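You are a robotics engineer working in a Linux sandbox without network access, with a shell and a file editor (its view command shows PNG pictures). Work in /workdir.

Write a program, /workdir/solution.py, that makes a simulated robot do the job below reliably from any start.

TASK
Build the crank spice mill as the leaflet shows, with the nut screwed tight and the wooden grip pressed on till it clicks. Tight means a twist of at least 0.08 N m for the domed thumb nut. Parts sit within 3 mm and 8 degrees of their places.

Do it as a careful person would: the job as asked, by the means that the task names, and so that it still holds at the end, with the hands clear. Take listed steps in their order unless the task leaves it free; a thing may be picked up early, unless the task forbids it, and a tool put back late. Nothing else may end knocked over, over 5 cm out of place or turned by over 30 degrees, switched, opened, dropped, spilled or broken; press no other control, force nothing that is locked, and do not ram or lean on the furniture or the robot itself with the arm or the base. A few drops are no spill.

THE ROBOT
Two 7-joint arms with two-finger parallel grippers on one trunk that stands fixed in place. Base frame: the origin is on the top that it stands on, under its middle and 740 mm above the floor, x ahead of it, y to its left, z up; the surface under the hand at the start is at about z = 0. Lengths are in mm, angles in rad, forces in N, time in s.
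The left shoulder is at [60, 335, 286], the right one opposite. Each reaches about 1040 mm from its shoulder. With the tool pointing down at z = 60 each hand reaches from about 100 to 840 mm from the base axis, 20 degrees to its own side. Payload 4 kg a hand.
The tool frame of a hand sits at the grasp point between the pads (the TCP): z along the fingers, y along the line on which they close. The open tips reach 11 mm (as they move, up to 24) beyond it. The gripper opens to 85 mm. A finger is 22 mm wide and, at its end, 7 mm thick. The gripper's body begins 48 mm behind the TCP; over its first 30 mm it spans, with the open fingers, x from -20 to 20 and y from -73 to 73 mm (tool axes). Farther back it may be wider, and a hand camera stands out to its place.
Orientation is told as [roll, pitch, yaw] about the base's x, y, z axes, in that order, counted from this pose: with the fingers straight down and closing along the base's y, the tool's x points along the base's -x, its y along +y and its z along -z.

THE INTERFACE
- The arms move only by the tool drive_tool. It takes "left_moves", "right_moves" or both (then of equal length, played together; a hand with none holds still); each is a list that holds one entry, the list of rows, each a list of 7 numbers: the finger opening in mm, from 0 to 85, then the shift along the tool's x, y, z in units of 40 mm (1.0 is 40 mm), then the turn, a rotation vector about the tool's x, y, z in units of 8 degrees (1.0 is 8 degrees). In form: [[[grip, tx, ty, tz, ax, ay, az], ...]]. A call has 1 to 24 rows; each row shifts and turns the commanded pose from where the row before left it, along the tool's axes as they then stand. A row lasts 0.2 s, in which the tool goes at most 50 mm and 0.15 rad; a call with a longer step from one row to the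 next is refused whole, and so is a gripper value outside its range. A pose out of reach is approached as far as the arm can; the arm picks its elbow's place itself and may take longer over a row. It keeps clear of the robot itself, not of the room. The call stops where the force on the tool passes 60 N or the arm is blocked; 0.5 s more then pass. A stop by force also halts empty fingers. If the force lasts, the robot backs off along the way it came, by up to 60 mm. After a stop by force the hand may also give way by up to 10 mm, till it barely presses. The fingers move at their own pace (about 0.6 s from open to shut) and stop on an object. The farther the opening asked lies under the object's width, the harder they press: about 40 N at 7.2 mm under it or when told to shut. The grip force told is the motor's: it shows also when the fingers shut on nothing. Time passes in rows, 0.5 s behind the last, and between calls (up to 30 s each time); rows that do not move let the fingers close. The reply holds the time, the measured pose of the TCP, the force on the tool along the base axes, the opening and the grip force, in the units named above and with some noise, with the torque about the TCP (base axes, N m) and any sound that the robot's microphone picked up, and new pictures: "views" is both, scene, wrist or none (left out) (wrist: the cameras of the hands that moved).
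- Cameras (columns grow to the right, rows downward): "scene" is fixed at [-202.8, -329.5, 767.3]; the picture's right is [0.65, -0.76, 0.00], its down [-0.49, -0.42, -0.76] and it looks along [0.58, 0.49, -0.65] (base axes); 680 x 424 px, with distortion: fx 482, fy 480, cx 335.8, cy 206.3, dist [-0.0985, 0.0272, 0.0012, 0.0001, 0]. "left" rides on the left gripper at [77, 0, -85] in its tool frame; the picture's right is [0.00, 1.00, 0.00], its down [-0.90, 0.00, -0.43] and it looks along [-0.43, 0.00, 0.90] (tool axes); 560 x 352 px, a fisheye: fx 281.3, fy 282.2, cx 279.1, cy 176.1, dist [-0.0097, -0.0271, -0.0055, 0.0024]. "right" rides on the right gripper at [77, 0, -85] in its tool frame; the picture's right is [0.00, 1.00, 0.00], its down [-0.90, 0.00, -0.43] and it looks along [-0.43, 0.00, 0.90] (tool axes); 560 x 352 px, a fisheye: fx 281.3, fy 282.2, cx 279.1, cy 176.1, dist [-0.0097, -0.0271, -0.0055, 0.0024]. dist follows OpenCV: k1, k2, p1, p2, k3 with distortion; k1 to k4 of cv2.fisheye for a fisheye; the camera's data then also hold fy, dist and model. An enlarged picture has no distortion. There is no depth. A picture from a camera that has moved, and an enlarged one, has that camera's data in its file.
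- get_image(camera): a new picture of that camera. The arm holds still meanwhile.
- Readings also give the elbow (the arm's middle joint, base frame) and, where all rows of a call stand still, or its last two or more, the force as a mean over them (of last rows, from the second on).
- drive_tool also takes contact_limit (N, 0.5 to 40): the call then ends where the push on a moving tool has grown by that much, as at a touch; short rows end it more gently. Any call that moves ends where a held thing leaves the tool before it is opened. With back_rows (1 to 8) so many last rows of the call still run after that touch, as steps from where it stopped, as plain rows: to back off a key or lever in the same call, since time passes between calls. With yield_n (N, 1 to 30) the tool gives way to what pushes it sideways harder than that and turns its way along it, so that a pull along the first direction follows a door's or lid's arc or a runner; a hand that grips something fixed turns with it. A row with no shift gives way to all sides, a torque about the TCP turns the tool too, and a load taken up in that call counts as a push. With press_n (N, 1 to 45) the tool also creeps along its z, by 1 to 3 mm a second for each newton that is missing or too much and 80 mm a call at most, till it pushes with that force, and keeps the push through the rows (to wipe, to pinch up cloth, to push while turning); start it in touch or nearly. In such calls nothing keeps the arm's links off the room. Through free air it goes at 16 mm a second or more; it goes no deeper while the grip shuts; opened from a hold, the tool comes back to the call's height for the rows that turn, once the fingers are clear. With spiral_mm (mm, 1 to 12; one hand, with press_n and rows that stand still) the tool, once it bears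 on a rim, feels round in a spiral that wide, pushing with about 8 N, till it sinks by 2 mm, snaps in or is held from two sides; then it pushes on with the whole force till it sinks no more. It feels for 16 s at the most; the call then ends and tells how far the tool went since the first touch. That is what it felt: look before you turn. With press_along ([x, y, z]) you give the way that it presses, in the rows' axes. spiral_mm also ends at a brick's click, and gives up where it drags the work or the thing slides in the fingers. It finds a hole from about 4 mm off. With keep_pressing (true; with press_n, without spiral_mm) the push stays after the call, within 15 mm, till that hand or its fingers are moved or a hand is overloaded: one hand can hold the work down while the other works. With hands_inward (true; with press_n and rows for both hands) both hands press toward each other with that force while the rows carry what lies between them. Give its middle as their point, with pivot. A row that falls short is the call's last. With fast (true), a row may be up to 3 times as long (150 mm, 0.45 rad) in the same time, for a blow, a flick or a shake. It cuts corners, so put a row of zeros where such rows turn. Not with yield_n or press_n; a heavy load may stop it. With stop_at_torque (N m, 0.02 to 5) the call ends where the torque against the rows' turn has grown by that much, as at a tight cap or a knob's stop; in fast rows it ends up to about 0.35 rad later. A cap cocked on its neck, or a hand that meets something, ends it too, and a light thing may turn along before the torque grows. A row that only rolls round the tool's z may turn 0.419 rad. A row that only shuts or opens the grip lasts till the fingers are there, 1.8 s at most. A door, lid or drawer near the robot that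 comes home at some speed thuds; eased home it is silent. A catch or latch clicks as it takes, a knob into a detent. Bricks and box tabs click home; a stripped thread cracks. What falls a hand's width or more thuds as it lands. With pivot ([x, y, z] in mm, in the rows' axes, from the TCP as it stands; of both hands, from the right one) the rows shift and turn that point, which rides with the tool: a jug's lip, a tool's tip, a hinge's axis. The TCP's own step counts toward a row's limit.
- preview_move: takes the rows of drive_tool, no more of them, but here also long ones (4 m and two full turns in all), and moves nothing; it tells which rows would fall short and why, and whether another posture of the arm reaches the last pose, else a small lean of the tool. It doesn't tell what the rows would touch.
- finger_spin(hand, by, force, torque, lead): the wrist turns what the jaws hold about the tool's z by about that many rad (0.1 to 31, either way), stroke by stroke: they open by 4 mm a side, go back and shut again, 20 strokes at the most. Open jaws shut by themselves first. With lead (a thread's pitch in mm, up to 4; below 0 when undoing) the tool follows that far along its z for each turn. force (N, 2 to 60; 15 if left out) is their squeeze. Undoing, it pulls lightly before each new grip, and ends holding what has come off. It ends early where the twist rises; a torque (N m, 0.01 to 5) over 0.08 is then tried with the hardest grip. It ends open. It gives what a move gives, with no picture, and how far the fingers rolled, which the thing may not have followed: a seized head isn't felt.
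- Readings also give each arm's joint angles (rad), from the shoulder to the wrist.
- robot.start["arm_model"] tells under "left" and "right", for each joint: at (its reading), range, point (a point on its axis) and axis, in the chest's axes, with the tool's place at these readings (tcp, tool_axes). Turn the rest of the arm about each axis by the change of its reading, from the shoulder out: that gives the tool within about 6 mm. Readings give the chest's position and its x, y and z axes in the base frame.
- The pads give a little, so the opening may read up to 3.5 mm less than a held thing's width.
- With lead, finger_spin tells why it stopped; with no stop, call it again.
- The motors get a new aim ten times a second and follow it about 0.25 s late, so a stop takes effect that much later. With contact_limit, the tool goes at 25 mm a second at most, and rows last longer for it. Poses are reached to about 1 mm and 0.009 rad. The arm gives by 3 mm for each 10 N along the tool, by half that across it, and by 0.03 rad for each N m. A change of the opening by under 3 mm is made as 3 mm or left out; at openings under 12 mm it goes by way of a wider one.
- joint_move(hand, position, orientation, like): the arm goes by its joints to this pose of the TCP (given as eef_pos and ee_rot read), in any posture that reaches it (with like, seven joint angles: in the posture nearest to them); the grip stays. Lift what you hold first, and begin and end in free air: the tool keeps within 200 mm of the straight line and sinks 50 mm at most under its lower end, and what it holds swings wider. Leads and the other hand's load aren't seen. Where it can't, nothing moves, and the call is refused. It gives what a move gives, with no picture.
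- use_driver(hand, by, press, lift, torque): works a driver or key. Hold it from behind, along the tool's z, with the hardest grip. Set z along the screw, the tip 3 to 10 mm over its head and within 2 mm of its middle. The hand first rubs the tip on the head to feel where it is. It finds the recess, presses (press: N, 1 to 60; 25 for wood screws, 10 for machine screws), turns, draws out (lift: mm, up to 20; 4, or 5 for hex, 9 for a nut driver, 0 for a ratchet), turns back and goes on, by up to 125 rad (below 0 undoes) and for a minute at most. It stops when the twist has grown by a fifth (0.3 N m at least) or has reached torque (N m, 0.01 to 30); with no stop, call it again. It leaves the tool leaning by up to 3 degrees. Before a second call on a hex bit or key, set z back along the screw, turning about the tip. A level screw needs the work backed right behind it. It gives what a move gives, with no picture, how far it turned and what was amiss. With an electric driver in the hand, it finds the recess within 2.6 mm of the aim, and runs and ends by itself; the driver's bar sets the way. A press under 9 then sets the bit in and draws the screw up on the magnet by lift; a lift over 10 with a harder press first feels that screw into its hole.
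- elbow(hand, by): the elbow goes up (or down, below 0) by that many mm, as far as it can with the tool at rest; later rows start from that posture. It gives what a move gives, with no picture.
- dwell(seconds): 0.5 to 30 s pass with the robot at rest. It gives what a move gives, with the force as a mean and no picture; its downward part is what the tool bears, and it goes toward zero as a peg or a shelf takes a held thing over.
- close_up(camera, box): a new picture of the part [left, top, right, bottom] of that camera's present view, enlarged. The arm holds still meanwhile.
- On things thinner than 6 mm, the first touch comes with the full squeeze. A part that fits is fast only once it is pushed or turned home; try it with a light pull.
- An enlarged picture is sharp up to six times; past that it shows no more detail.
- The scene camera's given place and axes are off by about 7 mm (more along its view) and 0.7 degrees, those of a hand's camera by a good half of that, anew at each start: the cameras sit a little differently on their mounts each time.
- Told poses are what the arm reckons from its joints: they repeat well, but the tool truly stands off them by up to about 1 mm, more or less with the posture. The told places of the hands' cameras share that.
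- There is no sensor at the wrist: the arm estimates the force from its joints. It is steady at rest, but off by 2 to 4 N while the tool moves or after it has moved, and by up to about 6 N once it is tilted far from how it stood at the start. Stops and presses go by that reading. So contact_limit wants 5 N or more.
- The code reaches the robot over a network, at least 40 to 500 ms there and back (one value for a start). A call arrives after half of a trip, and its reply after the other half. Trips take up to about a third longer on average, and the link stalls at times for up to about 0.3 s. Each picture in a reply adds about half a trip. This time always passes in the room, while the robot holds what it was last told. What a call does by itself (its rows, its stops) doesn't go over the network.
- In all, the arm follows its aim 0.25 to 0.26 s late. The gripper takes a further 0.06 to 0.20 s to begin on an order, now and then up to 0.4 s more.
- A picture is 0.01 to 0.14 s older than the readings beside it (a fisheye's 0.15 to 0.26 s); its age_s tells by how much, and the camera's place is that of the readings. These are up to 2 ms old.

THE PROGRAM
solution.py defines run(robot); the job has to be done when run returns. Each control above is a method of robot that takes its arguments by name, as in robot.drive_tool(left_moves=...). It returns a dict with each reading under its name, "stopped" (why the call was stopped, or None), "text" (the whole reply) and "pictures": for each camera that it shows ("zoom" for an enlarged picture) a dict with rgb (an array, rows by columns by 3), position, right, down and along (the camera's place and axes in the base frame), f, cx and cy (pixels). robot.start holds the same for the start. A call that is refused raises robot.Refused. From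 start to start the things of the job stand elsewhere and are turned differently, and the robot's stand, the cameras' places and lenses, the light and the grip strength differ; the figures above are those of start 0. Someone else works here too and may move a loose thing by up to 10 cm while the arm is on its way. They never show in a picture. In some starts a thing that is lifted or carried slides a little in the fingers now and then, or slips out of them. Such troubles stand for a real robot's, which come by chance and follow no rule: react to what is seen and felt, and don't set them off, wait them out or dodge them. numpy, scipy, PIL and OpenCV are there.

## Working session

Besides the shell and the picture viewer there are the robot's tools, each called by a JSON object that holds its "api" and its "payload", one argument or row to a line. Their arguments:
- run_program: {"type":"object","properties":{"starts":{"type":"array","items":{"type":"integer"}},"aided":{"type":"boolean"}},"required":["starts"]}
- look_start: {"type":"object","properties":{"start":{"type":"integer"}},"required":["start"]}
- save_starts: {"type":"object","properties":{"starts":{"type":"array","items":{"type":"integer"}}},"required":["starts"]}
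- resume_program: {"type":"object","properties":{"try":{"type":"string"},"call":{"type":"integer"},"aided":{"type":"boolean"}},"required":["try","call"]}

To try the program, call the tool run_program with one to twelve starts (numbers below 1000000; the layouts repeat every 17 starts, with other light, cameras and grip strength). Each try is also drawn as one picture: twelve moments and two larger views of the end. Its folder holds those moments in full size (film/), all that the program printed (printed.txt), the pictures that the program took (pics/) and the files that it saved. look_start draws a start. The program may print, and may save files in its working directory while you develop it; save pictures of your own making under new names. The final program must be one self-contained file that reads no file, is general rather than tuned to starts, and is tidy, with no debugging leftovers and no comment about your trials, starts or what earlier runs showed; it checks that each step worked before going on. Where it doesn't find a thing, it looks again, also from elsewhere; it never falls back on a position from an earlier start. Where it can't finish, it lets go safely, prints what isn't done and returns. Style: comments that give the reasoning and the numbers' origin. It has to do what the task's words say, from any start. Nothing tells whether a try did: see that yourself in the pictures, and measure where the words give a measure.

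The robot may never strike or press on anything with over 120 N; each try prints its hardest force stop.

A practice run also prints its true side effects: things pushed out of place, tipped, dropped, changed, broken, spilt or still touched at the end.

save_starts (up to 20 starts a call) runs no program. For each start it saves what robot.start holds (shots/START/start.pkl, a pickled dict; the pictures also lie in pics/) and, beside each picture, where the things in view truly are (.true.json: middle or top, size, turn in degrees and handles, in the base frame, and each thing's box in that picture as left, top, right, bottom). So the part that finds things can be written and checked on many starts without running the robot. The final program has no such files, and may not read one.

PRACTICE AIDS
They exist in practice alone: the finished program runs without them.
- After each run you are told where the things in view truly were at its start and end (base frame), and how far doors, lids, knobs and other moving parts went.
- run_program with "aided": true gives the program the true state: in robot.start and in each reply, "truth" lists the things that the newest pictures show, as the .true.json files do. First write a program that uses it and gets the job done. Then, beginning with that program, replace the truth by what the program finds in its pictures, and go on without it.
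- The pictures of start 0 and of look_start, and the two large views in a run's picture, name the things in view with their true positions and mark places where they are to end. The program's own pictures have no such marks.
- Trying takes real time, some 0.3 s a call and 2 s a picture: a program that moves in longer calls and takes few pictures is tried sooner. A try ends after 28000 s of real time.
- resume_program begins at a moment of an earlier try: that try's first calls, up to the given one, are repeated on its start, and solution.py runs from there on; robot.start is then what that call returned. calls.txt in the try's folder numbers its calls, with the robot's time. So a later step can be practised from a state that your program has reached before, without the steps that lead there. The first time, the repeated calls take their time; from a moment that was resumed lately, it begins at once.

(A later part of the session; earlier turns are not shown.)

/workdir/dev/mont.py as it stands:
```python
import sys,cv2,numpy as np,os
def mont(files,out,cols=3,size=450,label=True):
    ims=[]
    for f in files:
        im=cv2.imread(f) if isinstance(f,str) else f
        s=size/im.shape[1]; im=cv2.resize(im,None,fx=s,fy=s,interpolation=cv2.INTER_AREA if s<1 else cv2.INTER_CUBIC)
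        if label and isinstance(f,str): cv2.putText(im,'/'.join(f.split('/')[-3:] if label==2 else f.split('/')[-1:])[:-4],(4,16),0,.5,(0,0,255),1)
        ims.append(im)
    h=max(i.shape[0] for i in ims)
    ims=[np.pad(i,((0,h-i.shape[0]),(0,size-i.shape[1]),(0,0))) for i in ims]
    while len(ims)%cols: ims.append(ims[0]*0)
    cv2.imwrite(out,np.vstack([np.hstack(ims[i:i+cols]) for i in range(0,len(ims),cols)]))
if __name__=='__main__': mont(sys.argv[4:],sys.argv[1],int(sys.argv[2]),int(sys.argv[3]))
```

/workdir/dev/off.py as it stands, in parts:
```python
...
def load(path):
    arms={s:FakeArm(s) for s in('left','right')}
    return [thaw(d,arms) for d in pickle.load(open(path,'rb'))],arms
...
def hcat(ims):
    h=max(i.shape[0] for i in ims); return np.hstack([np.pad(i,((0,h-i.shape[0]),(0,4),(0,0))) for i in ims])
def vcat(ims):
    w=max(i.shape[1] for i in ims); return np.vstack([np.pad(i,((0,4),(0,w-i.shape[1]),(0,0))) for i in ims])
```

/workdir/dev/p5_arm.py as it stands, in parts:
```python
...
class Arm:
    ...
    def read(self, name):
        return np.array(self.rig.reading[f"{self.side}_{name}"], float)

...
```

```bash
cd /workdir; cat dev/p5_arm.py dev/dbg.py dev/off.py dev/models0.py
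```

```text
# ======================================================================================
# Arms
# ======================================================================================

ROW_MM, ROW_RAD = 40.0, np.radians(8)  # the units of a row of drive_tool
MOST_ROWS = 24
UPPER_ARM, FOREARM, HAND = 421.0, 314.0, 310.0  # between the joints' points in arm_model
NOMINAL_MOUNT = pose(np.array([[0, -0.9024, -0.431], [1, 0, 0], [0, -0.431, 0.9024]]),
                     [77, 0, -85])


class Rig:
    """The robot with its latest readings."""

    def __init__(self, robot):
        self.robot = robot
        self.reading = robot.start
        self.left, self.right = Arm(self, "left"), Arm(self, "right")
        self.arms = (self.left, self.right)

    def call(self, control, **arguments):
        try:
            self.reading = getattr(self.robot, control)(**arguments)
        except self.robot.Refused as refusal:
            raise Trouble(f"{control} was refused: {refusal}") from refusal
        return self.reading


class Arm:
    """One arm, its gripper and its camera."""

    def __init__(self, rig, side):
        self.rig, self.side = rig, side
        model = rig.robot.start["arm_model"][side]
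        self.shoulder = np.add(rig.reading["chest position"], model["point"][1])
        self.roll_sign = np.sign(np.dot(model["axis"][6], -np.array(model["tool_axes"][2])))
        self.mount = NOMINAL_MOUNT.copy()  # the camera in the tool's frame
        self.aim = self.pose  # rows count from the commanded pose, so it is kept track of
        self.opening = min(85.0, self.width)

    def read(self, name):
        return np.array(self.rig.reading[f"{self.side}_{name}"], float)

    @property
    def pose(self):
        axes = Rotation.from_euler("xyz", self.read("ee_rot")).as_matrix() @ FINGERS_DOWN
        return pose(axes, self.read("eef_pos"))

    @property
    def width(self):
        return float(self.read("grip_width"))

    # ---------------------------------------------------------------- reach

    def posture(self, tool):
        """(shoulder to wrist distance, wrist bend, wrist roll) with the elbow straight up.
        The roll is 0 with the camera on the side away from the shoulder."""
        fingers = tool[:3, 2]
        span = tool[:3, 3] - HAND * fingers - self.shoulder
        stretch = np.linalg.norm(span)
        sideways = level(heading(span) + np.pi / 2)
        cosine = (stretch ** 2 + FOREARM ** 2 - UPPER_ARM ** 2) / (2 * stretch * FOREARM)
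        forearm = turn(sideways * np.arccos(np.clip(cosine, -1, 1))) @ unit(span)
        hinge = unit(np.cross(forearm, fingers))
        hinge = hinge if hinge @ sideways >= 0 else -hinge
        roll = np.arctan2(np.cross(-hinge, tool[:3, 1]) @ -fingers, -hinge @ tool[:3, 1])
        return stretch, angle_between(forearm, fingers), roll

    def strain(self, tool):
        """0 well inside the joints' ranges, 1 or more at their ends. The elbow's range gives
        stretches of 244 to 735 mm; the wrist bends by 2.04 and rolls by 3.05 rad."""
        stretch, bend, roll = self.posture(tool)
        return max(0.0, (300 - stretch) / 45, (stretch - 680) / 47, (bend - 1.7) / 0.3,
                   (abs(roll) - 2.3) / 0.65)

    # ---------------------------------------------------------------- moves

    def rows_to(self, goals, step, turn_step):
        """Rows, and the pose after each, that lead through the goals in straight lines."""
        rows, here = [], self.aim
        for goal in goals:
            distance, angle = gap(here, goal)
            count = int(max(1, np.ceil(distance / step), np.ceil(angle / turn_step)))
            start = here
            for k in range(1, count + 1):
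                there = blend(start, goal, k / count)
                change = inverse(here) @ there
                numbers = [self.opening, *change[:3, 3] / ROW_MM,
                           *turn_vector(change[:3, :3]) / ROW_RAD]
                rows.append(([float(number) for number in numbers], there))
                here = there
        return rows

    def drive(self, *goals, step=35.0, turn_step=0.13, rest=0, **options):
        """Go through the goals; `rest` rows more let the arm come to a stand. Returns why
        the move was stopped, or None."""
        rows = self.rows_to(list(goals) + [goals[-1]] * rest, step, turn_step)
        for first in range(0, len(rows), MOST_ROWS):
            part = rows[first:first + MOST_ROWS]
            moves = {f"{self.side}_moves": [[row for row, _ in part]]}
            stopped = self.rig.call("drive_tool", **moves, **options)["stopped"]
            self.aim = part[-1][1]
            if stopped:
                self.aim = self.pose
                return stopped
        return None

    def go(self, *goals, **options):
        """A move through free air, which has to arrive."""
        stopped = self.drive(*goals, **options)
        distance, angle = gap(self.pose, goals[-1])
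        if stopped or distance > 5 or angle > 0.04:
            self.aim = self.pose
            raise Trouble(f"the {self.side} hand fell {distance:.0f} mm and {angle:.2f} rad "
                          f"short ({stopped or 'out of reach'})")

    def settle(self, goal, within=0.25, tries=5):
        """The joints stick by up to 1 mm; the readings show that, so aim off against it."""
        for _ in range(tries):
            distance, angle = gap(self.pose, goal)
            if distance < within and angle < 0.006:
                return
            here = self.pose
            axes = blend(pose(), pose(goal[:3, :3] @ here[:3, :3].T), 0.7)[:3, :3]
            self.drive(pose(axes @ self.aim[:3, :3],
                            self.aim[:3, 3] + 0.7 * (goal[:3, 3] - here[:3, 3])), rest=1)

    def sweep(self, start, goal):
        """Poses from start to goal, turning the way round that keeps the wrist's roll in its
        range, and bowed out where the straight line passes too near the shoulder."""
        (tilt_a, yaw_a), (tilt_b, yaw_b) = split_turn(start[:3, :3]), split_turn(goal[:3, :3])
        a, b = (frame[:3, 3] - HAND * frame[:3, 2] - self.shoulder for frame in (start, goal))
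        roll = self.roll_sign * self.read("joint angles")[6]
        swing = wrap(heading(b) - heading(a))
        expected = self.posture(goal)[2] - roll + swing
        yawing = expected + wrap(yaw_b - yaw_a - expected)
        count = int(max(1, np.ceil(gap(start, goal)[0] / 33), np.ceil(abs(yawing) / 0.12),
                        np.ceil(np.linalg.norm(tilt_b - tilt_a) / 0.1)))
        nearest = min(300.0, np.linalg.norm(a[:2]), np.linalg.norm(b[:2]))
        path = []
        for share in np.arange(1, count + 1) / count:
            axes = turn(tilt_a + share * (tilt_b - tilt_a)) @ downward(yaw_a + share * yawing)
            place = start[:3, 3] + share * (goal[:3, 3] - start[:3, 3])
            wrist = (place - HAND * axes[:, 2] - self.shoulder) * [1, 1, 0]
            path.append(pose(axes, place + unit(wrist) * max(0, nearest - np.linalg.norm(wrist))))
        return path

    def travel(self, goal, height=0.0, **options):
        """Up to that height (or the higher end's), across, and down to the goal."""
        height = max(height, self.aim[2, 3], goal[2, 3])
        start = shifted(self.aim, UP * (height - self.aim[2, 3]))
        above = shifted(goal, UP * (height - goal[2, 3]))
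        self.go(start, *self.sweep(start, above), goal, rest=2, **options)

    def jaws(self, opening):
        self.opening = float(np.clip(opening, 0, 85))
        self.drive(self.aim)

    # ---------------------------------------------------------------- looks

    def snap(self):
        return View(self.rig.robot.get_image(camera=self.side)["pictures"][self.side], self)

    def zoom(self, points):
        """An enlarged picture of the patch that holds these points; None if out of sight."""
        whole = View(self.rig.robot.start["pictures"][self.side], self)
        pixels = whole.project(points)
        low, high = pixels.min(axis=0), pixels.max(axis=0)
        half = max(np.max(high - low) / 2, 32)  # a smaller patch would show no more detail
        low = np.maximum((low + high) / 2 - half, 0), np.minimum((low + high) / 2 + half, whole.size)
        box = np.round(np.concatenate(low)).astype(int)
        if min(box[2:] - box[:2]) < 24:
            return None
        return View(self.rig.robot.close_up(camera=self.side, box=box.tolist())["pictures"]["zoom"],
                    self)

    def looking_at(self, point, distance, yaw, slant, lean=0.0):
        """The tool pose from which the camera sees a point from that far, along a line that
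        is `slant` off the vertical."""
        axes = downward(yaw, lean)
        sight = np.sin(slant) * level(yaw) - np.cos(slant) * UP
        return pose(axes, point - distance * sight - axes @ self.mount[:3, 3])



import pickle
np.set_printoptions(suppress=True,precision=2,linewidth=200)
def show(a,tag=''):
    l=a.rig.reading; h=a.side
    print(tag,h[0],'t',l['time'],'pos',l[h+'_eef_pos'],'lag',np.round(a.pose[:3,3]-a.aim[:3,3],1),'rot',l[h+'_ee_rot'],'F',l[h+'_force'],'T',l[h+'_wrist_torque'],'w',l[h+'_grip_width'],'gf',l[h+'_grasp_force'],'J',np.round(l[h+'_joint angles'],2),'stop',l['stopped'])
def freeze(v,tag=None):
    ok,b=cv2.imencode('.png',v.rgb)
    return dict(tag=tag,png=b.tobytes(),focal=v.focal,centre=v.centre,lens=v.lens,dist=v.dist,told=v.told,side=v.arm.side if v.arm else None,tool=v.tool,opening=v.opening,mount=v.arm.mount.copy() if v.arm else None)
def ball(c,r): return np.array(c,float)+r*np.vstack([np.eye(3),-np.eye(3)])
"""offline helpers"""
import sys,pickle,os,time,glob,json,types
sys.path.insert(0,'/workdir/dev')
from mont import mont
for _f in sorted(glob.glob('/workdir/dev/p[0-9]*_*.py')): exec(compile(open(_f).read(),_f,'exec'))
np.set_printoptions(suppress=True,precision=2,linewidth=200)
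class FakeArm:
    def __init__(s,side): s.side=side; s.mount=NOMINAL_MOUNT.copy()
def thaw(d,arms):
    rgb=cv2.imdecode(np.frombuffer(d['png'],np.uint8),1); t=d['told']
    pic=dict(rgb=rgb,f=d['focal'][0],fy=d['focal'][1],cx=d['centre'][0],cy=d['centre'][1],model=d['lens'],dist=d['dist'],right=t[:3,0],down=t[:3,1],along=t[:3,2],position=t[:3,3])
    a=arms.get(d['side'])
    if a: a.pose=d['tool']; a.width=d['opening']
    v=View(pic,a); v.tag=d['tag']; v.side=d['side']; v.used_mount=d['mount']; return v
def load(path):
    arms={s:FakeArm(s) for s in('left','right')}
    return [thaw(d,arms) for d in pickle.load(open(path,'rb'))],arms
def overlay(v,shape,frame,others=(),gamma=.7,im=None,col=(0,255,0)):
    if im is None: im=np.uint8(255*(v.rgb[:,:,::-1]/255.)**gamma).copy()
    p,d=visible_edges(shape,frame,v,others)
    for q in v.project(p): cv2.circle(im,tuple(np.int32(q*16)),14,col,-1,cv2.LINE_AA,4)
    return im
def section(v,frame,rr,zz,s=12,gamma=.7,step=5):
    """picture warped onto the plane through the frame's z axis that faces the camera (or a given heading)"""
    e=carry(inverse(frame),v.camera[:3,3]); side=level(heading(e)+np.pi/2)
    return plane(v,frame,np.zeros(3),side,UP,(-rr,rr),zz,s,gamma,step)
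def plane(v,frame,o,a,b,ar,br,s=12,gamma=.7,step=5):
    A,B=np.meshgrid(np.arange(ar[0],ar[1],1/s),np.arange(br[1],br[0],-1/s))
    im=sample(v.rgb,v.project(carry(frame,np.array(o)+A[...,None]*np.array(a)+B[...,None]*np.array(b))))[:,:,::-1]
    im=np.uint8(255*(im/255.)**gamma).copy()
    for x in range(int(np.ceil(ar[0]/step)*step),int(ar[1]),step):
        c=int(round((x-ar[0])*s)); im[::3,c]=(0,255,0) if x%(2*step) else (255,255,0)
        if x%(2*step)==0: cv2.putText(im,str(x),(c+2,12),0,.42,(0,0,255),1)
    for y in range(int(np.ceil(br[0]/step)*step),int(br[1]),step):
        r=min(im.shape[0]-1,int(round((br[1]-y)*s))); im[r,::3]=(0,255,0) if y%(2*step) else (255,255,0)
        if y%(2*step)==0: cv2.putText(im,str(y),(2,r-2),0,.42,(0,0,255),1)
    return im
def hcat(ims):
    h=max(i.shape[0] for i in ims); return np.hstack([np.pad(i,((0,h-i.shape[0]),(0,4),(0,0))) for i in ims])
def vcat(ims):
    w=max(i.shape[1] for i in ims); return np.vstack([np.pad(i,((0,4),(0,w-i.shape[1]),(0,0))) for i in ims])
def ring(rb,rf,h,hf,ri,c,ci): return [Lathe([(ri-1,0),(rb,0),(rb,hf),(rf,hf),(rf,h-c),(rf-c,h),(ri+ci,h),(ri,h-ci),(ri,8)])],[]
def hopper(rn,hn,R,hr,h,ri,hi,rm,hm): return [Lathe([(rm,0),(rn,0),(rn,hn),(R,hr),(R,h-.8),(R-.8,h),(ri,h),(ri,hi),(rm,hm)])],[]
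def cover(R,h0,h1,rb,hb,h,ri): return [Lathe([(ri,0),(42,0),(42,h0),(R,h0),(R,h1),(rb,hb),(rb,h-.8),(rb-.8,h),(ri+.8,h),(ri,h-.8)])],[]
def washer(R,h,ri,c,ci): return [Lathe([(ri,ci),(ri+ci,0),(R-c,0),(R,c),(R,h-c),(R-c,h),(ri+ci,h),(ri,h-ci)])],[]
def nut(R,h1,r2,r3,h3,r4,h4,h): return [Lathe([(0,0),(R,0),(R,h1),(r2,h1+1),(r3,h3),(r4,h4),(0,h)])],[]
def grip(r0,r1,h1,R,h2,r3,h3,r4,h4,h): return [Lathe([(0,0),(r0,0),(r1,h1),(R,h2),(r3,h3),(r4,h4),(0,h)])],[]
def body(t,h,h1,rb,w,wi,hb,b,ho,hbe,rbe): return [Box((-t,t),(-t,t),(h1,h)),Box((-b,b),(-b,b),(0,hb)),Box((-w,w),(-w,w),(hb,h1))],[Lathe([(0,h1),(rb,h1),(rb,h),(0,h)]),Box((-wi,wi),(-w,wi),(hb,ho)),Box((-wi,wi),(-wi,wi),(ho,h1))]
def drawer(w,wi,L,Li,h,hb,W,H,t,hk,k1,k2,rk,rs):
    K=pose(turn([np.pi/2,0,0]),[0,0,hk])
    return [Box((-w,w),(0,L),(0,h)),Box((-W,W),(-t,0),(0,H)),Lathe([(0,t),(rs,t),(rs,k1),(rk-2,k1),(rk,k1+2),(rk,k2-2),(rk-2,k2),(0,k2)],K)],[Box((-wi,wi),(0,Li),(hb,h))]
def crank(a,h,s,w,hb,L,xp,rp,hp): return [Box((-a,a),(-a,a),(0,h)),Box((a,L),(-w,w),(0,hb)),Lathe([(0,hb),(rp,hb),(rp,hp-2),(rp-1,hp),(0,hp)],pose(None,[xp,0,0]))],[Box((-s,s),(-s,s),(0,h))]
def spindle(r,h1,s,h2,rt,h): return [Lathe([(0,45),(r,45),(r,h1-1),(r-1,h1),(0,h1)]),Box((-s,s),(-s,s),(h1,h2)),Lathe([(0,h2),(rt,h2),(rt,h-1),(rt-1,h),(0,h)])],[]
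```

```bash
cd /workdir; cat dev/exp.py; cat dev/ba.py; python3 - <<'E'
import json,glob,pickle
import numpy as np
for s in range(17):
    d={}
    for f in glob.glob(f'shots/{s}/**/*.true.json',recursive=True):
        j=json.load(open(f))
        it=j if isinstance(j,list) else j.get('things',j)
        for t in it: d[t['name']]=t
    st=pickle.load(open(f'shots/{s}/start.pkl','rb'))
    print(s,'L',st['left_eef_pos'],'R',st['right_eef_pos'])
    print('   ',' | '.join(f"{k.split()[-1] if k.split()[-1]!='tray' and k.split()[-1]!='ring' else k[:8]} {v['centre']} y{v['yaw']} t{v.get('tilt')}" for k,v in sorted(d.items())))
print(t)
E
```

```text
def run(robot):
    rig=Rig(robot); D=[]
    T={t['name']:t for t in robot.start['truth']}
    L,R=rig.left,rig.right
    def look(a,name,c,r,d,yaw,slant,lean=0,h=200,wide=False,extra=()):
        g=a.looking_at(np.array(c,float),d,yaw,slant,lean)
        print(name,'posture',np.array(a.posture(g)),'strain',round(a.strain(g),2))
        try: a.travel(g,h)
        except Trouble as e: print(e)
        a.drive(a.aim); show(a,name)
        if wide: D.append(freeze(a.snap(),'wide'))
        for n,cc,rr in [(name,c,r)]+list(extra):
            v=a.zoom(ball(cc,rr))
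            if v: D.append(freeze(v,n))
    C={n:np.array(t['centre']) for n,t in T.items()}
    R.travel(pose(downward(0),[330,-150,280]))
    for yaw,sl,lean in [(-1.6,0.05,0),(-1.6,.55,0),(-.3,.55,0),(-2.8,.55,0),(-4.2,.55,0)]:
        look(L,'brass hopper',C['brass hopper'],52,290,yaw,sl,lean,wide=True,extra=[('ring burr',C['ring burr'],32),('grounds drawer',C['grounds drawer'],70)])
    look(L,'brass hopper',C['brass hopper'],52,240,-1.5,1.1,-.7)
    for yaw,sl,lean in [(-1.6,0.05,0),(-1.6,.55,0),(-2.8,.55,0),(-1.4,1.1,-.7)]:
        look(L,'ring burr',C['ring burr'],32,230,yaw,sl,lean)
    for yaw,sl,lean in [(-1.6,0.05,0),(-1.6,.55,0),(-3.0,.55,0),(-4.5,.55,0),(-5.0,1.0,-.6)]:
        look(L,'grounds drawer',C['grounds drawer'],68,260,yaw,sl,lean)
    sp=C['burr spindle']
    for yaw,sl,lean in [(-1.6,0.1,0),(-1.6,.6,0),(-.3,.6,0),(-1.6,1.2,-.9),(-.8,1.2,-.9)]:
        look(L,'tip',sp+[0,0,60],18,170,yaw,sl,lean,h=220,extra=[('cone',sp-[0,0,50],32)])
    b=C['mill body']
    for yaw,sl,lean in [(-1.6,0.02,0),(-1.6,.5,0),(-.6,.5,0)]:
        look(L,'mill body',b,85,290,yaw,sl,lean,extra=[('bore',b+[0,0,30],25)],wide=True)
    L.travel(pose(downward(-1),[330,520,280]))
    for yaw,sl,lean in [(0.15,0.02,0),(0.15,.55,0),(0.15,1.1,-.7),(0.6,1.1,-.7)]:
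        look(R,'mill body',b,85,280,yaw,sl,lean,extra=[('bore',b+[0,0,30],25)],wide=True)
    small=[('spacer collar',14),('setting ring',24),('domed thumb nut',18),('hopper cover',52),('crank grip',22),('crank arm',55)]
    for yaw,sl,lean in [(-1.,0.05,0),(-1.,.55,0),(-2.5,.55,0),(-4.4,.55,0),(-4.6,1.1,-.7)]:
        look(R,'crank tray',C['setting ring'],150,260,yaw,sl,lean,wide=True,extra=[(n,C[n],r) for n,r in small])
    for n,r in small[3:]:
        for yaw,sl,lean in [(-4.4,0.05,0),(-4.4,.55,0),(-4.6,1.1,-.7)]:
            look(R,n,C[n],r,220,yaw,sl,lean)
    pickle.dump(D,open('D.pkl','wb'))
"""joint refinement of sizes, poses and mounts (development only)"""
def raw(pieces,eye,sp): return np.vstack([p.edges(eye,sp) for p in pieces])
def ba(items,arms,widths=(1,.6,.4,.25,.2,.15),slack=.35,cal=True,hyp=0.,verbose=True,psig=2.):
    # items: dict(name,make(params)->(solids,hollows),params dict,fixed set,frame,free,views,grain)
    idx={}; sig=[]
    def var(k,s):
        if k not in idx: idx[k]=len(sig); sig.append(s)
        return idx[k]
    for s in arms:
        for j in range(6): var((s,j),(10 if j<3 else .02) if cal else 1e-6)
    key=lambda v:(v.side,tuple(np.round(v.tool[:3,3])))
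    for it in items:
        for j in it['free']: var((it['name'],j),20 if j<3 else 1)
        for p in it['params']:
            if p not in it.get('fixed',()): var((it['name'],p),psig)
        for v in it['views']:
            for j in range(3): var((key(v),j),slack)
            if hyp and not hasattr(v,'done'): v.tool=blend(v.tool,v.told@inverse(NOMINAL_MOUNT),hyp); v.done=1
    n=len(sig); sig=np.array(sig,float); tot=np.zeros(n); isslack=np.array([isinstance(k[0],tuple) for k in idx])
    for w in widths:
        sets=[]
        for it in items:
            so,ho=it['make'](**it['params']); sh=Shape(so,ho,spacing=it.get('sp',1.97)); it['shape']=sh; F=it['frame']
            pert={p:sum(it['make'](**dict(it['params'],**{p:it['params'][p]+1e-4})),[]) for p in it['params'] if (it['name'],p) in idx}
            for v in it['views']:
                eye=carry(inverse(F),v.camera[:3,3]); E=raw(so+ho,eye,sh.spacing)
                P,Dd=visible_edges(sh,F,v,it.get('others',()))
                if len(P)<6: continue
                L=carry(inverse(F),P); k=np.argmin(((L[:,None]-E[None,:,:3])**2).sum(-1),1)
                ww=max(w,it.get('grain',.15)); e=Edges(v,P,Dd,3.5*ww+1.5); J=np.zeros((len(P),n))
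                G=np.hstack([e.rate,np.cross(P-F[:3,3],e.rate)])
                for j in it['free']: J[:,idx[(it['name'],j)]]=G[:,j]
                for p,pc in pert.items():
                    E2=raw(pc,eye,sh.spacing)
                    if E2.shape==E.shape: J[:,idx[(it['name'],p)]]=np.clip((((E2-E)[k,:3]/1e-4)@F[:3,:3].T*e.rate).sum(1),-2,2)
                C=v.camera; G=-np.hstack([e.rate@C[:3,:3],np.cross(P-C[:3,3],e.rate)@C[:3,:3]])
                for j in range(6): J[:,idx[(v.side,j)]]=G[:,j]
                for j in range(3): J[:,idx[(key(v),j)]]=e.rate[:,j]
                nz=np.flatnonzero(abs(J).sum(0)); sets.append((e,J[:,nz],nz,ww,it))
        x=np.where(isslack,tot,0); base=np.where(isslack,0,tot)
        for _ in range(8):
            N=np.diag(1/sig**2); b=-(base+x)/sig**2
            for it in items: it['sh']=[]
            for e,J,nz,ww,it in sets:
                g,wt=e.match(J@x[nz],ww); it['sh'].append(wt.mean()); wt=wt/(4*np.maximum(ww,.7/e.scale)**2)
                N[np.ix_(nz,nz)]+=J.T@(J*wt[:,None]); b[nz]+=J.T@(g*wt)
            x=x+np.linalg.solve(N,b)
        tot=base+x
        for s in arms:
            d=np.array([x[idx[(s,j)]] for j in range(6)]); arms[s].mount=arms[s].mount@pose(turn(d[3:]),d[:3])
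        for it in items:
            d=np.zeros(6)
            for j in it['free']: d[j]=x[idx[(it['name'],j)]]
            it['frame']=pose(turn(d[3:])@it['frame'][:3,:3],it['frame'][:3,3]+d[:3])
            for p in it['params']:
                if (it['name'],p) in idx: it['params'][p]+=x[idx[(it['name'],p)]]
    sd=np.sqrt(np.diag(np.linalg.inv(N)))
    for s in arms:
        d=inverse(NOMINAL_MOUNT)@arms[s].mount
        sl=np.array([tot[i] for k,i in idx.items() if isinstance(k[0],tuple) and k[0][0]==s])
        print(s,d[:3,3],turn_vector(d[:3,:3])*1000,'sd',np.array([sd[idx[(s,j)]] for j in range(6)])*[1,1,1,1e3,1e3,1e3],'slack rms',np.sqrt((sl.reshape(-1,3)**2).mean(0)) if len(sl) else None)
    if verbose:
      for it in items:
        print(it['name'],it['frame'][:3,3],np.degrees(Rotation.from_matrix(it['frame'][:3,:3]).as_euler('xyz')),'share',np.round(np.mean(it['sh']),2),' '.join(f'{p}={v:.2f}'+('?' if (it['name'],p) in idx and sd[idx[(it['name'],p)]]>.4 else '') for p,v in it['params'].items()))
0 L [437.8, 479.2, 355.2] R [375.8, 15.6, 328.7]
    hopper [383.0, 489.0, 29.0] y-94.0 t0 | spindle [445.0, 384.0, 78.0] y-94.0 t0 | burr tra [349.0, 441.0, 8.0] y-94.0 t0 | arm [490.0, -120.0, 22.0] y-68.0 t23 | grip [226.0, -95.0, 21.0] y-46.0 t0 | crank tr [338.0, -29.0, 7.0] y-94.0 t0 | nut [360.0, -88.0, 14.0] y-94.0 t0 | drawer [266.0, 397.0, 24.0] y-94.0 t0 | cover [260.0, 6.0, 17.0] y-94.0 t0 | leaflet [624.0, 164.0, 133.0] y-90.0 t0 | body [433.0, 171.0, 43.0] y-81.0 t0 | burr [274.0, 537.0, 19.0] y164.0 t0 | setting  [363.0, -30.0, 9.0] y-94.0 t0 | collar [367.0, 25.0, 10.0] y-94.0 t0
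1 L [459.5, 11.8, 380.1] R [373.5, -267.8, 346.9]
    hopper [377.0, 204.0, 29.0] y-98.0 t0 | spindle [433.0, 96.0, 78.0] y-98.0 t0 | burr tra [340.0, 158.0, 8.0] y-98.0 t0 | arm [448.0, -293.0, 20.0] y-96.0 t6 | grip [222.0, -413.0, 21.0] y115.0 t0 | crank tr [322.0, -352.0, 7.0] y-86.0 t0 | nut [351.0, -408.0, 14.0] y-86.0 t0 | drawer [254.0, 119.0, 24.0] y-98.0 t0 | cover [240.0, -328.0, 17.0] y-86.0 t0 | leaflet [640.0, -129.0, 133.0] y-88.0 t0 | body [353.0, -101.0, 43.0] y40.0 t0 | burr [266.0, 237.0, 19.0] y-159.0 t0 | setting  [347.0, -351.0, 9.0] y-86.0 t0 | collar [343.0, -296.0, 10.0] y-86.0 t0
2 L [459.3, -24.6, 380.1] R [416.4, -349.6, 295.2]
    hopper [406.0, 180.0, 29.0] y-90.0 t0 | spindle [476.0, 80.0, 78.0] y-90.0 t0 | burr tra [376.0, 130.0, 8.0] y-90.0 t0 | arm [511.0, -448.0, 12.0] y2.0 t0 | grip [193.0, -397.0, 17.0] y105.0 t0 | crank tr [376.0, -335.0, 7.0] y-90.0 t0 | nut [401.0, -393.0, 14.0] y-90.0 t0 | drawer [287.0, 122.0, 24.0] y-179.0 t0 | cover [274.0, -316.0, 18.0] y-88.0 t1 | leaflet [642.0, -111.0, 133.0] y-91.0 t0 | body [370.0, -104.0, 43.0] y-83.0 t0 | burr [149.0, 154.0, 15.0] y-180.0 t0 | setting  [401.0, -335.0, 9.0] y-90.0 t0 | collar [401.0, -280.0, 10.0] y-90.0 t0
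3 L [459.4, 21.0, 379.8] R [527.9, -433.7, 278.5]
    hopper [367.0, 143.0, 29.0] y-93.0 t0 | spindle [431.0, 39.0, 78.0] y-93.0 t0 | burr tra [334.0, 95.0, 8.0] y-93.0 t0 | arm [489.0, -314.0, 25.0] y-84.0 t0 | grip [207.0, -342.0, 17.0] y-165.0 t0 | crank tr [376.0, -335.0, 7.0] y-90.0 t0 | nut [401.0, -393.0, 14.0] y-90.0 t0 | drawer [251.0, 50.0, 24.0] y-93.0 t0 | cover [305.0, -312.0, 17.0] y-36.0 t0 | leaflet [636.0, -110.0, 133.0] y-90.0 t0 | body [440.0, -131.0, 43.0] y-73.0 t0 | burr [247.0, 155.0, 19.0] y-93.0 t0 | setting  [401.0, -335.0, 9.0] y-90.0 t0 | collar [401.0, -280.0, 10.0] y-90.0 t0
4 L [350.5, 298.4, 380.3] R [371.7, -57.4, 327.4]
    hopper [378.0, 393.0, 29.0] y-96.0 t0 | spindle [436.0, 286.0, 78.0] y-96.0 t0 | burr tra [342.0, 347.0, 8.0] y-96.0 t0 | arm [473.0, -144.0, 16.0] y0.0 t0 | grip [141.0, -203.0, 17.0] y6.0 t0 | crank tr [376.0, -135.0, 7.0] y-90.0 t0 | nut [401.0, -193.0, 14.0] y-90.0 t0 | drawer [258.0, 306.0, 24.0] y-96.0 t0 | cover [289.0, -94.0, 17.0] y61.0 t0 | leaflet [636.0, 90.0, 133.0] y-90.0 t0 | body [319.0, 72.0, 43.0] y83.0 t0 | burr [225.0, 426.0, 19.0] y105.0 t0 | setting  [401.0, -135.0, 9.0] y-90.0 t0 | collar [401.0, -80.0, 10.0] y-90.0 t0
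5 L [370.9, 396.4, 376.2] R [374.8, 25.2, 249.8]
    hopper [306.0, 480.0, 29.0] y-90.0 t0 | spindle [376.0, 380.0, 78.0] y-90.0 t0 | burr tra [276.0, 430.0, 8.0] y-90.0 t0 | arm [233.0, 80.0, 14.0] y178.0 t46 | grip [108.0, 6.0, 17.0] y131.0 t0 | crank tr [276.0, -35.0, 7.0] y-90.0 t0 | nut [301.0, -93.0, 14.0] y-90.0 t0 | drawer [196.0, 380.0, 24.0] y-90.0 t0 | cover [196.0, -5.0, 17.0] y-90.0 t0 | leaflet [534.0, 210.0, 793.0] y-90.0 t0 | body [291.0, 194.0, 43.0] y-159.0 t0 | burr [4.0, 473.0, 15.0] y4.0 t0 | setting  [301.0, -35.0, 9.0] y-90.0 t0 | collar [301.0, 20.0, 10.0] y-90.0 t0
6 L [459.7, 19.8, 380.1] R [434.2, -388.9, 339.4]
    hopper [406.0, 180.0, 29.0] y-90.0 t0 | spindle [476.0, 80.0, 78.0] y-90.0 t0 | burr tra [376.0, 130.0, 8.0] y-90.0 t0 | arm [464.0, -432.0, 24.0] y-147.0 t0 | grip [232.0, -423.0, 21.0] y135.0 t0 | crank tr [348.0, -359.0, 7.0] y-91.0 t0 | nut [372.0, -418.0, 14.0] y-91.0 t0 | drawer [296.0, 80.0, 24.0] y-90.0 t0 | cover [255.0, -307.0, 17.0] y-19.0 t0 | leaflet [646.0, -122.0, 133.0] y-91.0 t0 | body [407.0, -102.0, 43.0] y-171.0 t0 | burr [168.0, 134.0, 15.0] y50.0 t0 | setting  [373.0, -360.0, 9.0] y-91.0 t0 | collar [375.0, -305.0, 10.0] y-91.0 t0
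7 L [441.0, 317.9, 280.4] R [368.3, -76.5, 368.8]
    hopper [406.0, 380.0, 29.0] y-90.0 t0 | spindle [476.0, 280.0, 78.0] y-90.0 t0 | burr tra [376.0, 330.0, 8.0] y-90.0 t0 | arm [404.0, -51.0, 20.0] y-169.0 t20 | grip [142.0, -188.0, 17.0] y-144.0 t0 | crank tr [376.0, -135.0, 7.0] y-90.0 t0 | nut [401.0, -193.0, 14.0] y-90.0 t0 | drawer [296.0, 332.0, 24.0] y176.0 t0 | cover [296.0, -105.0, 17.0] y-90.0 t0 | leaflet [645.0, 96.0, 133.0] y-89.0 t0 | body [397.0, 95.0, 43.0] y-125.0 t0 | burr [168.0, 340.0, 15.0] y-129.0 t0 | setting  [401.0, -135.0, 9.0] y-90.0 t0 | collar [401.0, -80.0, 10.0] y-90.0 t0
8 L [457.0, 441.2, 348.4] R [376.0, 21.0, 340.8]
    hopper [406.0, 480.0, 29.0] y-90.0 t0 | spindle [476.0, 380.0, 78.0] y-90.0 t0 | burr tra [376.0, 430.0, 8.0] y-90.0 t0 | arm [495.0, -104.0, 24.0] y-117.0 t0 | grip [187.0, -123.0, 17.0] y171.0 t0 | crank tr [376.0, -35.0, 7.0] y-90.0 t0 | nut [401.0, -93.0, 14.0] y-90.0 t0 | drawer [296.0, 380.0, 24.0] y-90.0 t0 | cover [296.0, -5.0, 17.0] y-90.0 t0 | leaflet [644.0, 204.0, 133.0] y-90.0 t0 | body [345.0, 169.0, 43.0] y67.0 t0 | burr [186.0, 423.0, 15.0] y-162.0 t0 | setting  [401.0, -35.0, 9.0] y-90.0 t0 | collar [401.0, 20.0, 10.0] y-90.0 t0
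9 L [459.8, -10.4, 380.4] R [438.1, -401.2, 358.3]
    hopper [406.0, 180.0, 29.0] y-90.0 t0 | spindle [476.0, 80.0, 78.0] y-90.0 t0 | burr tra [376.0, 130.0, 8.0] y-90.0 t0 | arm [499.0, -380.0, 22.0] y10.0 t12 | grip [249.0, -408.0, 21.0] y-79.0 t0 | crank tr [338.0, -334.0, 7.0] y-89.0 t0 | nut [364.0, -391.0, 14.0] y-89.0 t0 | drawer [296.0, 80.0, 24.0] y-90.0 t0 | cover [257.0, -305.0, 17.0] y-89.0 t0 | leaflet [636.0, -110.0, 133.0] y-90.0 t0 | body [376.0, -83.0, 43.0] y-9.0 t0 | burr [134.0, 54.0, 15.0] y151.0 t0 | setting  [363.0, -333.0, 9.0] y-89.0 t0 | collar [362.0, -278.0, 10.0] y-89.0 t0
10 L [459.5, -19.8, 379.5] R [424.9, -420.8, 290.1]
    hopper [361.0, 176.0, 29.0] y-81.0 t0 | spindle [446.0, 88.0, 78.0] y-81.0 t0 | burr tra [340.0, 122.0, 8.0] y-81.0 t0 | arm [508.0, -421.0, 24.0] y-38.0 t2 | grip [237.0, -404.0, 21.0] y21.0 t0 | crank tr [360.0, -354.0, 7.0] y-88.0 t0 | nut [386.0, -411.0, 14.0] y-88.0 t0 | drawer [269.0, 60.0, 24.0] y-81.0 t0 | cover [292.0, -306.0, 17.0] y-17.0 t0 | leaflet [632.0, -129.0, 133.0] y-92.0 t0 | body [411.0, -142.0, 43.0] y25.0 t0 | burr [229.0, 147.0, 19.0] y-157.0 t0 | setting  [385.0, -353.0, 9.0] y-88.0 t0 | collar [383.0, -298.0, 10.0] y-88.0 t0
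11 L [433.6, 327.8, 281.6] R [370.2, -66.0, 379.8]
    hopper [318.0, 367.0, 29.0] y-97.0 t0 | spindle [375.0, 260.0, 78.0] y-97.0 t0 | burr tra [282.0, 321.0, 8.0] y-97.0 t0 | arm [366.0, -70.0, 12.0] y-5.0 t0 | grip [156.0, -237.0, 17.0] y105.0 t0 | crank tr [326.0, -185.0, 7.0] y-90.0 t0 | nut [351.0, -243.0, 14.0] y-90.0 t0 | drawer [196.0, 282.0, 24.0] y-97.0 t0 | cover [234.0, -135.0, 17.0] y-166.0 t0 | leaflet [586.0, 40.0, 133.0] y-90.0 t0 | body [371.0, 91.0, 43.0] y79.0 t0 | burr [199.0, 387.0, 19.0] y-97.0 t0 | setting  [351.0, -185.0, 9.0] y-90.0 t0 | collar [351.0, -130.0, 10.0] y-90.0 t0
12 L [370.9, 505.6, 354.8] R [375.5, 24.7, 329.8]
    hopper [336.0, 533.0, 29.0] y-85.0 t0 | spindle [415.0, 440.0, 78.0] y-85.0 t0 | burr tra [310.0, 480.0, 8.0] y-85.0 t0 | arm [364.0, 130.0, 12.0] y176.0 t0 | grip [249.0, -61.0, 21.0] y171.0 t0 | crank tr [326.0, 15.0, 7.0] y-90.0 t0 | nut [351.0, -43.0, 14.0] y-90.0 t0 | drawer [236.0, 423.0, 24.0] y-85.0 t0 | cover [236.0, 68.0, 18.0] y-119.0 t1 | leaflet [590.0, 204.0, 133.0] y-90.0 t0 | body [330.0, 255.0, 43.0] y19.0 t0 | burr [203.0, 562.0, 19.0] y19.0 t0 | setting  [351.0, 15.0, 9.0] y-90.0 t0 | collar [351.0, 70.0, 10.0] y-90.0 t0
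13 L [455.7, 62.0, 377.3] R [484.7, -486.0, 296.2]
    hopper [374.0, 195.0, 29.0] y-96.0 t0 | spindle [432.0, 88.0, 78.0] y-96.0 t0 | burr tra [338.0, 149.0, 8.0] y-96.0 t0 | arm [394.0, -453.0, 12.0] y-7.0 t0 | grip [269.0, -410.0, 21.0] y165.0 t0 | crank tr [376.0, -335.0, 7.0] y-90.0 t0 | nut [401.0, -393.0, 14.0] y-90.0 t0 | drawer [253.0, 108.0, 24.0] y-96.0 t0 | cover [296.0, -305.0, 17.0] y-90.0 t0 | leaflet [643.0, -147.0, 133.0] y-90.0 t0 | body [371.0, -116.0, 43.0] y-132.0 t0 | burr [282.0, 243.0, 19.0] y43.0 t0 | setting  [401.0, -335.0, 9.0] y-90.0 t0 | collar [401.0, -280.0, 10.0] y-90.0 t0
14 L [459.3, -22.8, 380.2] R [386.3, -382.0, 318.1]
    hopper [390.0, 173.0, 29.0] y-95.0 t0 | spindle [450.0, 67.0, 78.0] y-95.0 t0 | burr tra [355.0, 126.0, 8.0] y-95.0 t0 | arm [398.0, -433.0, 24.0] y1.0 t0 | grip [170.0, -342.0, 17.0] y-121.0 t0 | crank tr [376.0, -335.0, 7.0] y-90.0 t0 | nut [401.0, -393.0, 14.0] y-90.0 t0 | drawer [259.0, 101.0, 24.0] y-89.0 t0 | cover [303.0, -336.0, 17.0] y101.0 t0 | leaflet [636.0, -110.0, 133.0] y-90.0 t0 | body [365.0, -110.0, 43.0] y-91.0 t0 | burr [241.0, 227.0, 19.0] y-96.0 t0 | setting  [401.0, -335.0, 9.0] y-90.0 t0 | collar [401.0, -280.0, 10.0] y-90.0 t0
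15 L [456.1, 430.5, 371.9] R [374.7, -36.4, 373.2]
    hopper [374.0, 383.0, 29.0] y-96.0 t0 | spindle [432.0, 275.0, 78.0] y-96.0 t0 | burr tra [338.0, 336.0, 8.0] y-96.0 t0 | arm [405.0, -120.0, 26.0] y134.0 t0 | grip [180.0, -112.0, 17.0] y15.0 t0 | crank tr [376.0, -135.0, 7.0] y-90.0 t0 | nut [401.0, -193.0, 14.0] y-90.0 t0 | drawer [253.0, 296.0, 24.0] y-96.0 t0 | cover [296.0, -105.0, 17.0] y-90.0 t0 | leaflet [647.0, 110.0, 133.0] y-90.0 t0 | body [318.0, 90.0, 43.0] y-180.0 t0 | burr [255.0, 401.0, 19.0] y-96.0 t0 | setting  [401.0, -135.0, 9.0] y-90.0 t0 | collar [401.0, -80.0, 10.0] y-90.0 t0
16 L [374.7, 29.9, 353.1] R [450.8, -435.8, 288.9]
    hopper [348.0, 205.0, 29.0] y-88.0 t0 | spindle [421.0, 107.0, 78.0] y-88.0 t0 | burr tra [320.0, 154.0, 8.0] y-88.0 t0 | arm [379.0, -384.0, 25.0] y124.0 t0 | grip [169.0, -429.0, 21.0] y-69.0 t0 | crank tr [289.0, -364.0, 7.0] y-84.0 t0 | nut [320.0, -418.0, 14.0] y-84.0 t0 | drawer [242.0, 101.0, 24.0] y-88.0 t0 | cover [206.0, -343.0, 17.0] y-84.0 t0 | leaflet [595.0, -131.0, 133.0] y-90.0 t0 | body [314.0, -89.0, 43.0] y131.0 t0 | burr [199.0, 201.0, 19.0] y59.0 t0 | setting  [314.0, -361.0, 9.0] y-84.0 t0 | collar [308.0, -306.0, 10.0] y-84.0 t0
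{'name': 'leaflet', 'centre': [595.0, -131.0, 133.0], 'size': [420.0, 193.0, 265.0], 'yaw': -90.0, 'tilt': 0, 'foot_top_z': [0.0, 265.0], 'box': [46, 168, 317, 355]}
```

View /workdir/start0/pics/000_scene.png

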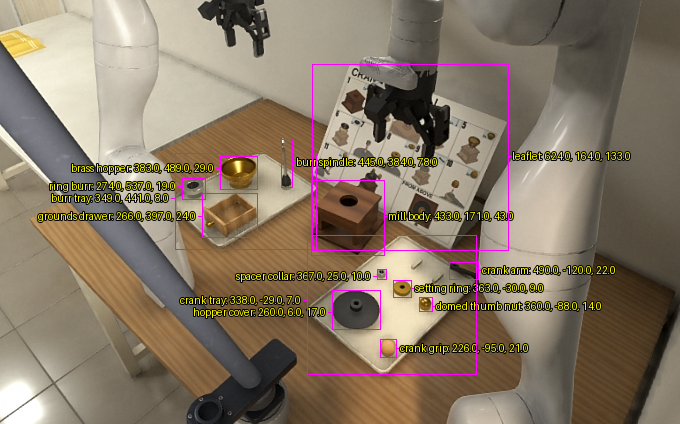

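```bash
cd /workdir; ls runs runs/*/ | head -80; ls /tmp/*.png /tmp/*.py; cat /tmp/g3.py; cat dev/mont.py
```

```text
runs:
002_start0
003_start0
004_start0
005_start0

runs/002_start0/:
calls.txt
film
film.png
pics
printed.txt
solution.py

runs/003_start0/:
L0.png
L1.png
L10.png
L11.png
L12.png
L2.png
L3.png
L4.png
L5.png
L6.png
L7.png
L8.png
L9.png
P_brass_hopper_0.png
P_brass_hopper_1.png
P_burr_spindle_0.png
P_burr_spindle_1.png
P_crank_arm_0.png
P_crank_arm_1.png
P_crank_grip_0.png
P_crank_grip_1.png
P_domed_thumb_nut_0.png
P_domed_thumb_nut_1.png
P_grounds_drawer_0.png
P_grounds_drawer_1.png
P_hopper_cover_0.png
P_hopper_cover_1.png
P_mill_body_0.png
P_mill_body_1.png
P_ring_burr_0.png
P_ring_burr_1.png
P_setting_ring_0.png
P_setting_ring_1.png
P_spacer_collar_0.png
P_spacer_collar_1.png
calls.txt
film
film.png
pics
printed.txt
solution.py

runs/004_start0/:
D.pkl
calls.txt
film
film.png
pics
printed.txt
solution.py

runs/005_start0/:
D.pkl
calls.txt
film
film.png
pics
printed.txt
solution.py
/tmp/a.png
/tmp/b.png
/tmp/c.png
/tmp/cal.py
/tmp/e.py
/tmp/g.py
/tmp/g2.py
/tmp/g3.py
/tmp/gz0.png
/tmp/gz10.png
/tmp/gz20.png
/tmp/gz40.png
/tmp/gz60.png
/tmp/gz85.png
/tmp/m.py
/tmp/m0.png
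/tmp/m1.png
/tmp/m2.png
/tmp/o.py
/tmp/v.py
exec(open('/workdir/dev/off.py').read()); exec(open('/workdir/dev/ba.py').read()); exec(open('/workdir/dev/models0.py').read())
hyp=float(sys.argv[1])
V,arms=load('runs/005_start0/D.pkl'); F=pickle.load(open('/tmp/F.pkl','rb'))
arms['left'].mount=NOMINAL_MOUNT@pose(turn([-.0005,-.004,.002]),[-4.4,-2.9,3.8])
arms['right'].mount=NOMINAL_MOUNT@pose(turn([.001,.005,-.0055]),[3.6,1.4,0.5])
by=lambda t:[v for v in V if v.tag==t]
def it(n,m,p,f=None,free=(0,1),**k): return dict(name=n,make=m,params={a:float(b) for a,b in p.items()},frame=F[n] if f is None else f,free=free,views=by(n),**k)
d=pose(about_z(np.radians(-94)),[266,397,4])@pose(None,[0,-29.5,0])
items=[it('ring burr',ring,dict(rb=20,rf=26,h=30,hf=18,ri=15,c=.8,ci=.8),fixed=('h',),free=(0,1,2)),
it('brass hopper',hopper,dict(rn=30,hn=12,R=46,hr=40,h=50,ri=43,hi=40,rm=27,hm=12),fixed=('h','R'),free=(0,1,2)),
it('hopper cover',cover,dict(R=46,h0=5,h1=7,rb=12,hb=14,h=26,ri=4.5),fixed=('h',),free=(0,1,2)),
it('spacer collar',washer,dict(R=9,h=12,ri=4.5,c=1,ci=1),fixed=('h',),free=(0,1,2),sp=.97),
it('setting ring',washer,dict(R=17.6,h=10,ri=4.5,c=.8,ci=.8),fixed=('h',),free=(0,1,2),grain=.4),
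it('domed thumb nut',nut,dict(R=11.6,h1=11,r2=10.8,r3=8.5,h3=17,r4=4.5,h4=19.5,h=20),grain=.35,sp=.97),
it('crank grip',grip,dict(r0=8,r1=12.5,h1=9,R=14,h2=20,r3=12.5,h3=27,r4=8,h4=32,h=33),grain=.25,sp=.97),
it('mill body',body,dict(t=54,h=86,h1=76,rb=20.5,w=50,wi=40,hb=12,b=62.5,ho=47,hbe=56,rbe=9),free=(0,1,5),fixed=('h',)),
it('grounds drawer',drawer,dict(w=38.5,wi=34.5,L=85,Li=81,h=31,hb=4,W=44,H=39,t=6,hk=20,k1=16,k2=27,rk=8,rs=3.5),f=d,free=(0,1,5)),
it('tip',spindle,dict(r=4,h1=124.5,s=3,h2=134.5,rt=2.4,h=146),free=(0,1,3,4,5),sp=.47),
]
ba(items,arms,widths=(1.5,1,.7,.5,.35,.25,.2,.15,.15),hyp=hyp)
pickle.dump(({s:a.mount for s,a in arms.items()},{i['name']:(i['frame'],i['params']) for i in items}),open('/tmp/G.pkl','wb'))
mont([overlay(i['views'][k],i['shape'],i['frame']) for i in items for k in (1,-1)],'/tmp/a.png',5,330)
import sys,cv2,numpy as np,os
def mont(files,out,cols=3,size=450,label=True):
    ims=[]
    for f in files:
        im=cv2.imread(f) if isinstance(f,str) else f
        s=size/im.shape[1]; im=cv2.resize(im,None,fx=s,fy=s,interpolation=cv2.INTER_AREA if s<1 else cv2.INTER_CUBIC)
        if label and isinstance(f,str): cv2.putText(im,'/'.join(f.split('/')[-3:] if label==2 else f.split('/')[-1:])[:-4],(4,16),0,.5,(0,0,255),1)
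        ims.append(im)
    h=max(i.shape[0] for i in ims)
    ims=[np.pad(i,((0,h-i.shape[0]),(0,size-i.shape[1]),(0,0))) for i in ims]
    while len(ims)%cols: ims.append(ims[0]*0)
    cv2.imwrite(out,np.vstack([np.hstack(ims[i:i+cols]) for i in range(0,len(ims),cols)]))
if __name__=='__main__': mont(sys.argv[4:],sys.argv[1],int(sys.argv[2]),int(sys.argv[3]))
```

```bash
cd /workdir; python3 - <<'E'
exec(open('dev/off.py').read())
V,arms=load('runs/005_start0/D.pkl')
for i,v in enumerate(V): print(i,v.tag,end='; ')
idx=[i for i,v in enumerate(V) if v.tag in('crank arm',)]
ims=[cv2.resize(np.uint8(255*(V[i].rgb[:,:,::-1]/255.)**.7),(400,400)) for i in idx]
while len(ims)%4: ims.append(ims[0]*0)
cv2.imwrite('/tmp/a.png',vcat([hcat(ims[k:k+4]) for k in range(0,len(ims),4)]))
E
```

```text
0 wide; 1 brass hopper; 2 ring burr; 3 grounds drawer; 4 wide; 5 brass hopper; 6 ring burr; 7 grounds drawer; 8 wide; 9 brass hopper; 10 ring burr; 11 grounds drawer; 12 wide; 13 brass hopper; 14 ring burr; 15 grounds drawer; 16 wide; 17 brass hopper; 18 ring burr; 19 grounds drawer; 20 brass hopper; 21 ring burr; 22 ring burr; 23 ring burr; 24 ring burr; 25 grounds drawer; 26 grounds drawer; 27 grounds drawer; 28 grounds drawer; 29 grounds drawer; 30 tip; 31 cone; 32 tip; 33 cone; 34 tip; 35 cone; 36 tip; 37 cone; 38 tip; 39 cone; 40 wide; 41 mill body; 42 bore; 43 wide; 44 mill body; 45 bore; 46 wide; 47 mill body; 48 bore; 49 wide; 50 mill body; 51 bore; 52 wide; 53 mill body; 54 bore; 55 wide; 56 mill body; 57 bore; 58 wide; 59 mill body; 60 bore; 61 wide; 62 crank tray; 63 spacer collar; 64 setting ring; 65 domed thumb nut; 66 hopper cover; 67 crank grip; 68 crank arm; 69 wide; 70 crank tray; 71 spacer collar; 72 setting ring; 73 domed thumb nut; 74 hopper cover; 75 crank grip; 76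 crank arm; 77 wide; 78 crank tray; 79 spacer collar; 80 setting ring; 81 domed thumb nut; 82 hopper cover; 83 crank grip; 84 crank arm; 85 wide; 86 crank tray; 87 spacer collar; 88 setting ring; 89 domed thumb nut; 90 hopper cover; 91 crank grip; 92 crank arm; 93 wide; 94 crank tray; 95 spacer collar; 96 setting ring; 97 domed thumb nut; 98 hopper cover; 99 crank grip; 100 crank arm; 101 hopper cover; 102 hopper cover; 103 hopper cover; 104 crank grip; 105 crank grip; 106 crank grip; 107 crank arm; 108 crank arm; 109 crank arm; 
```

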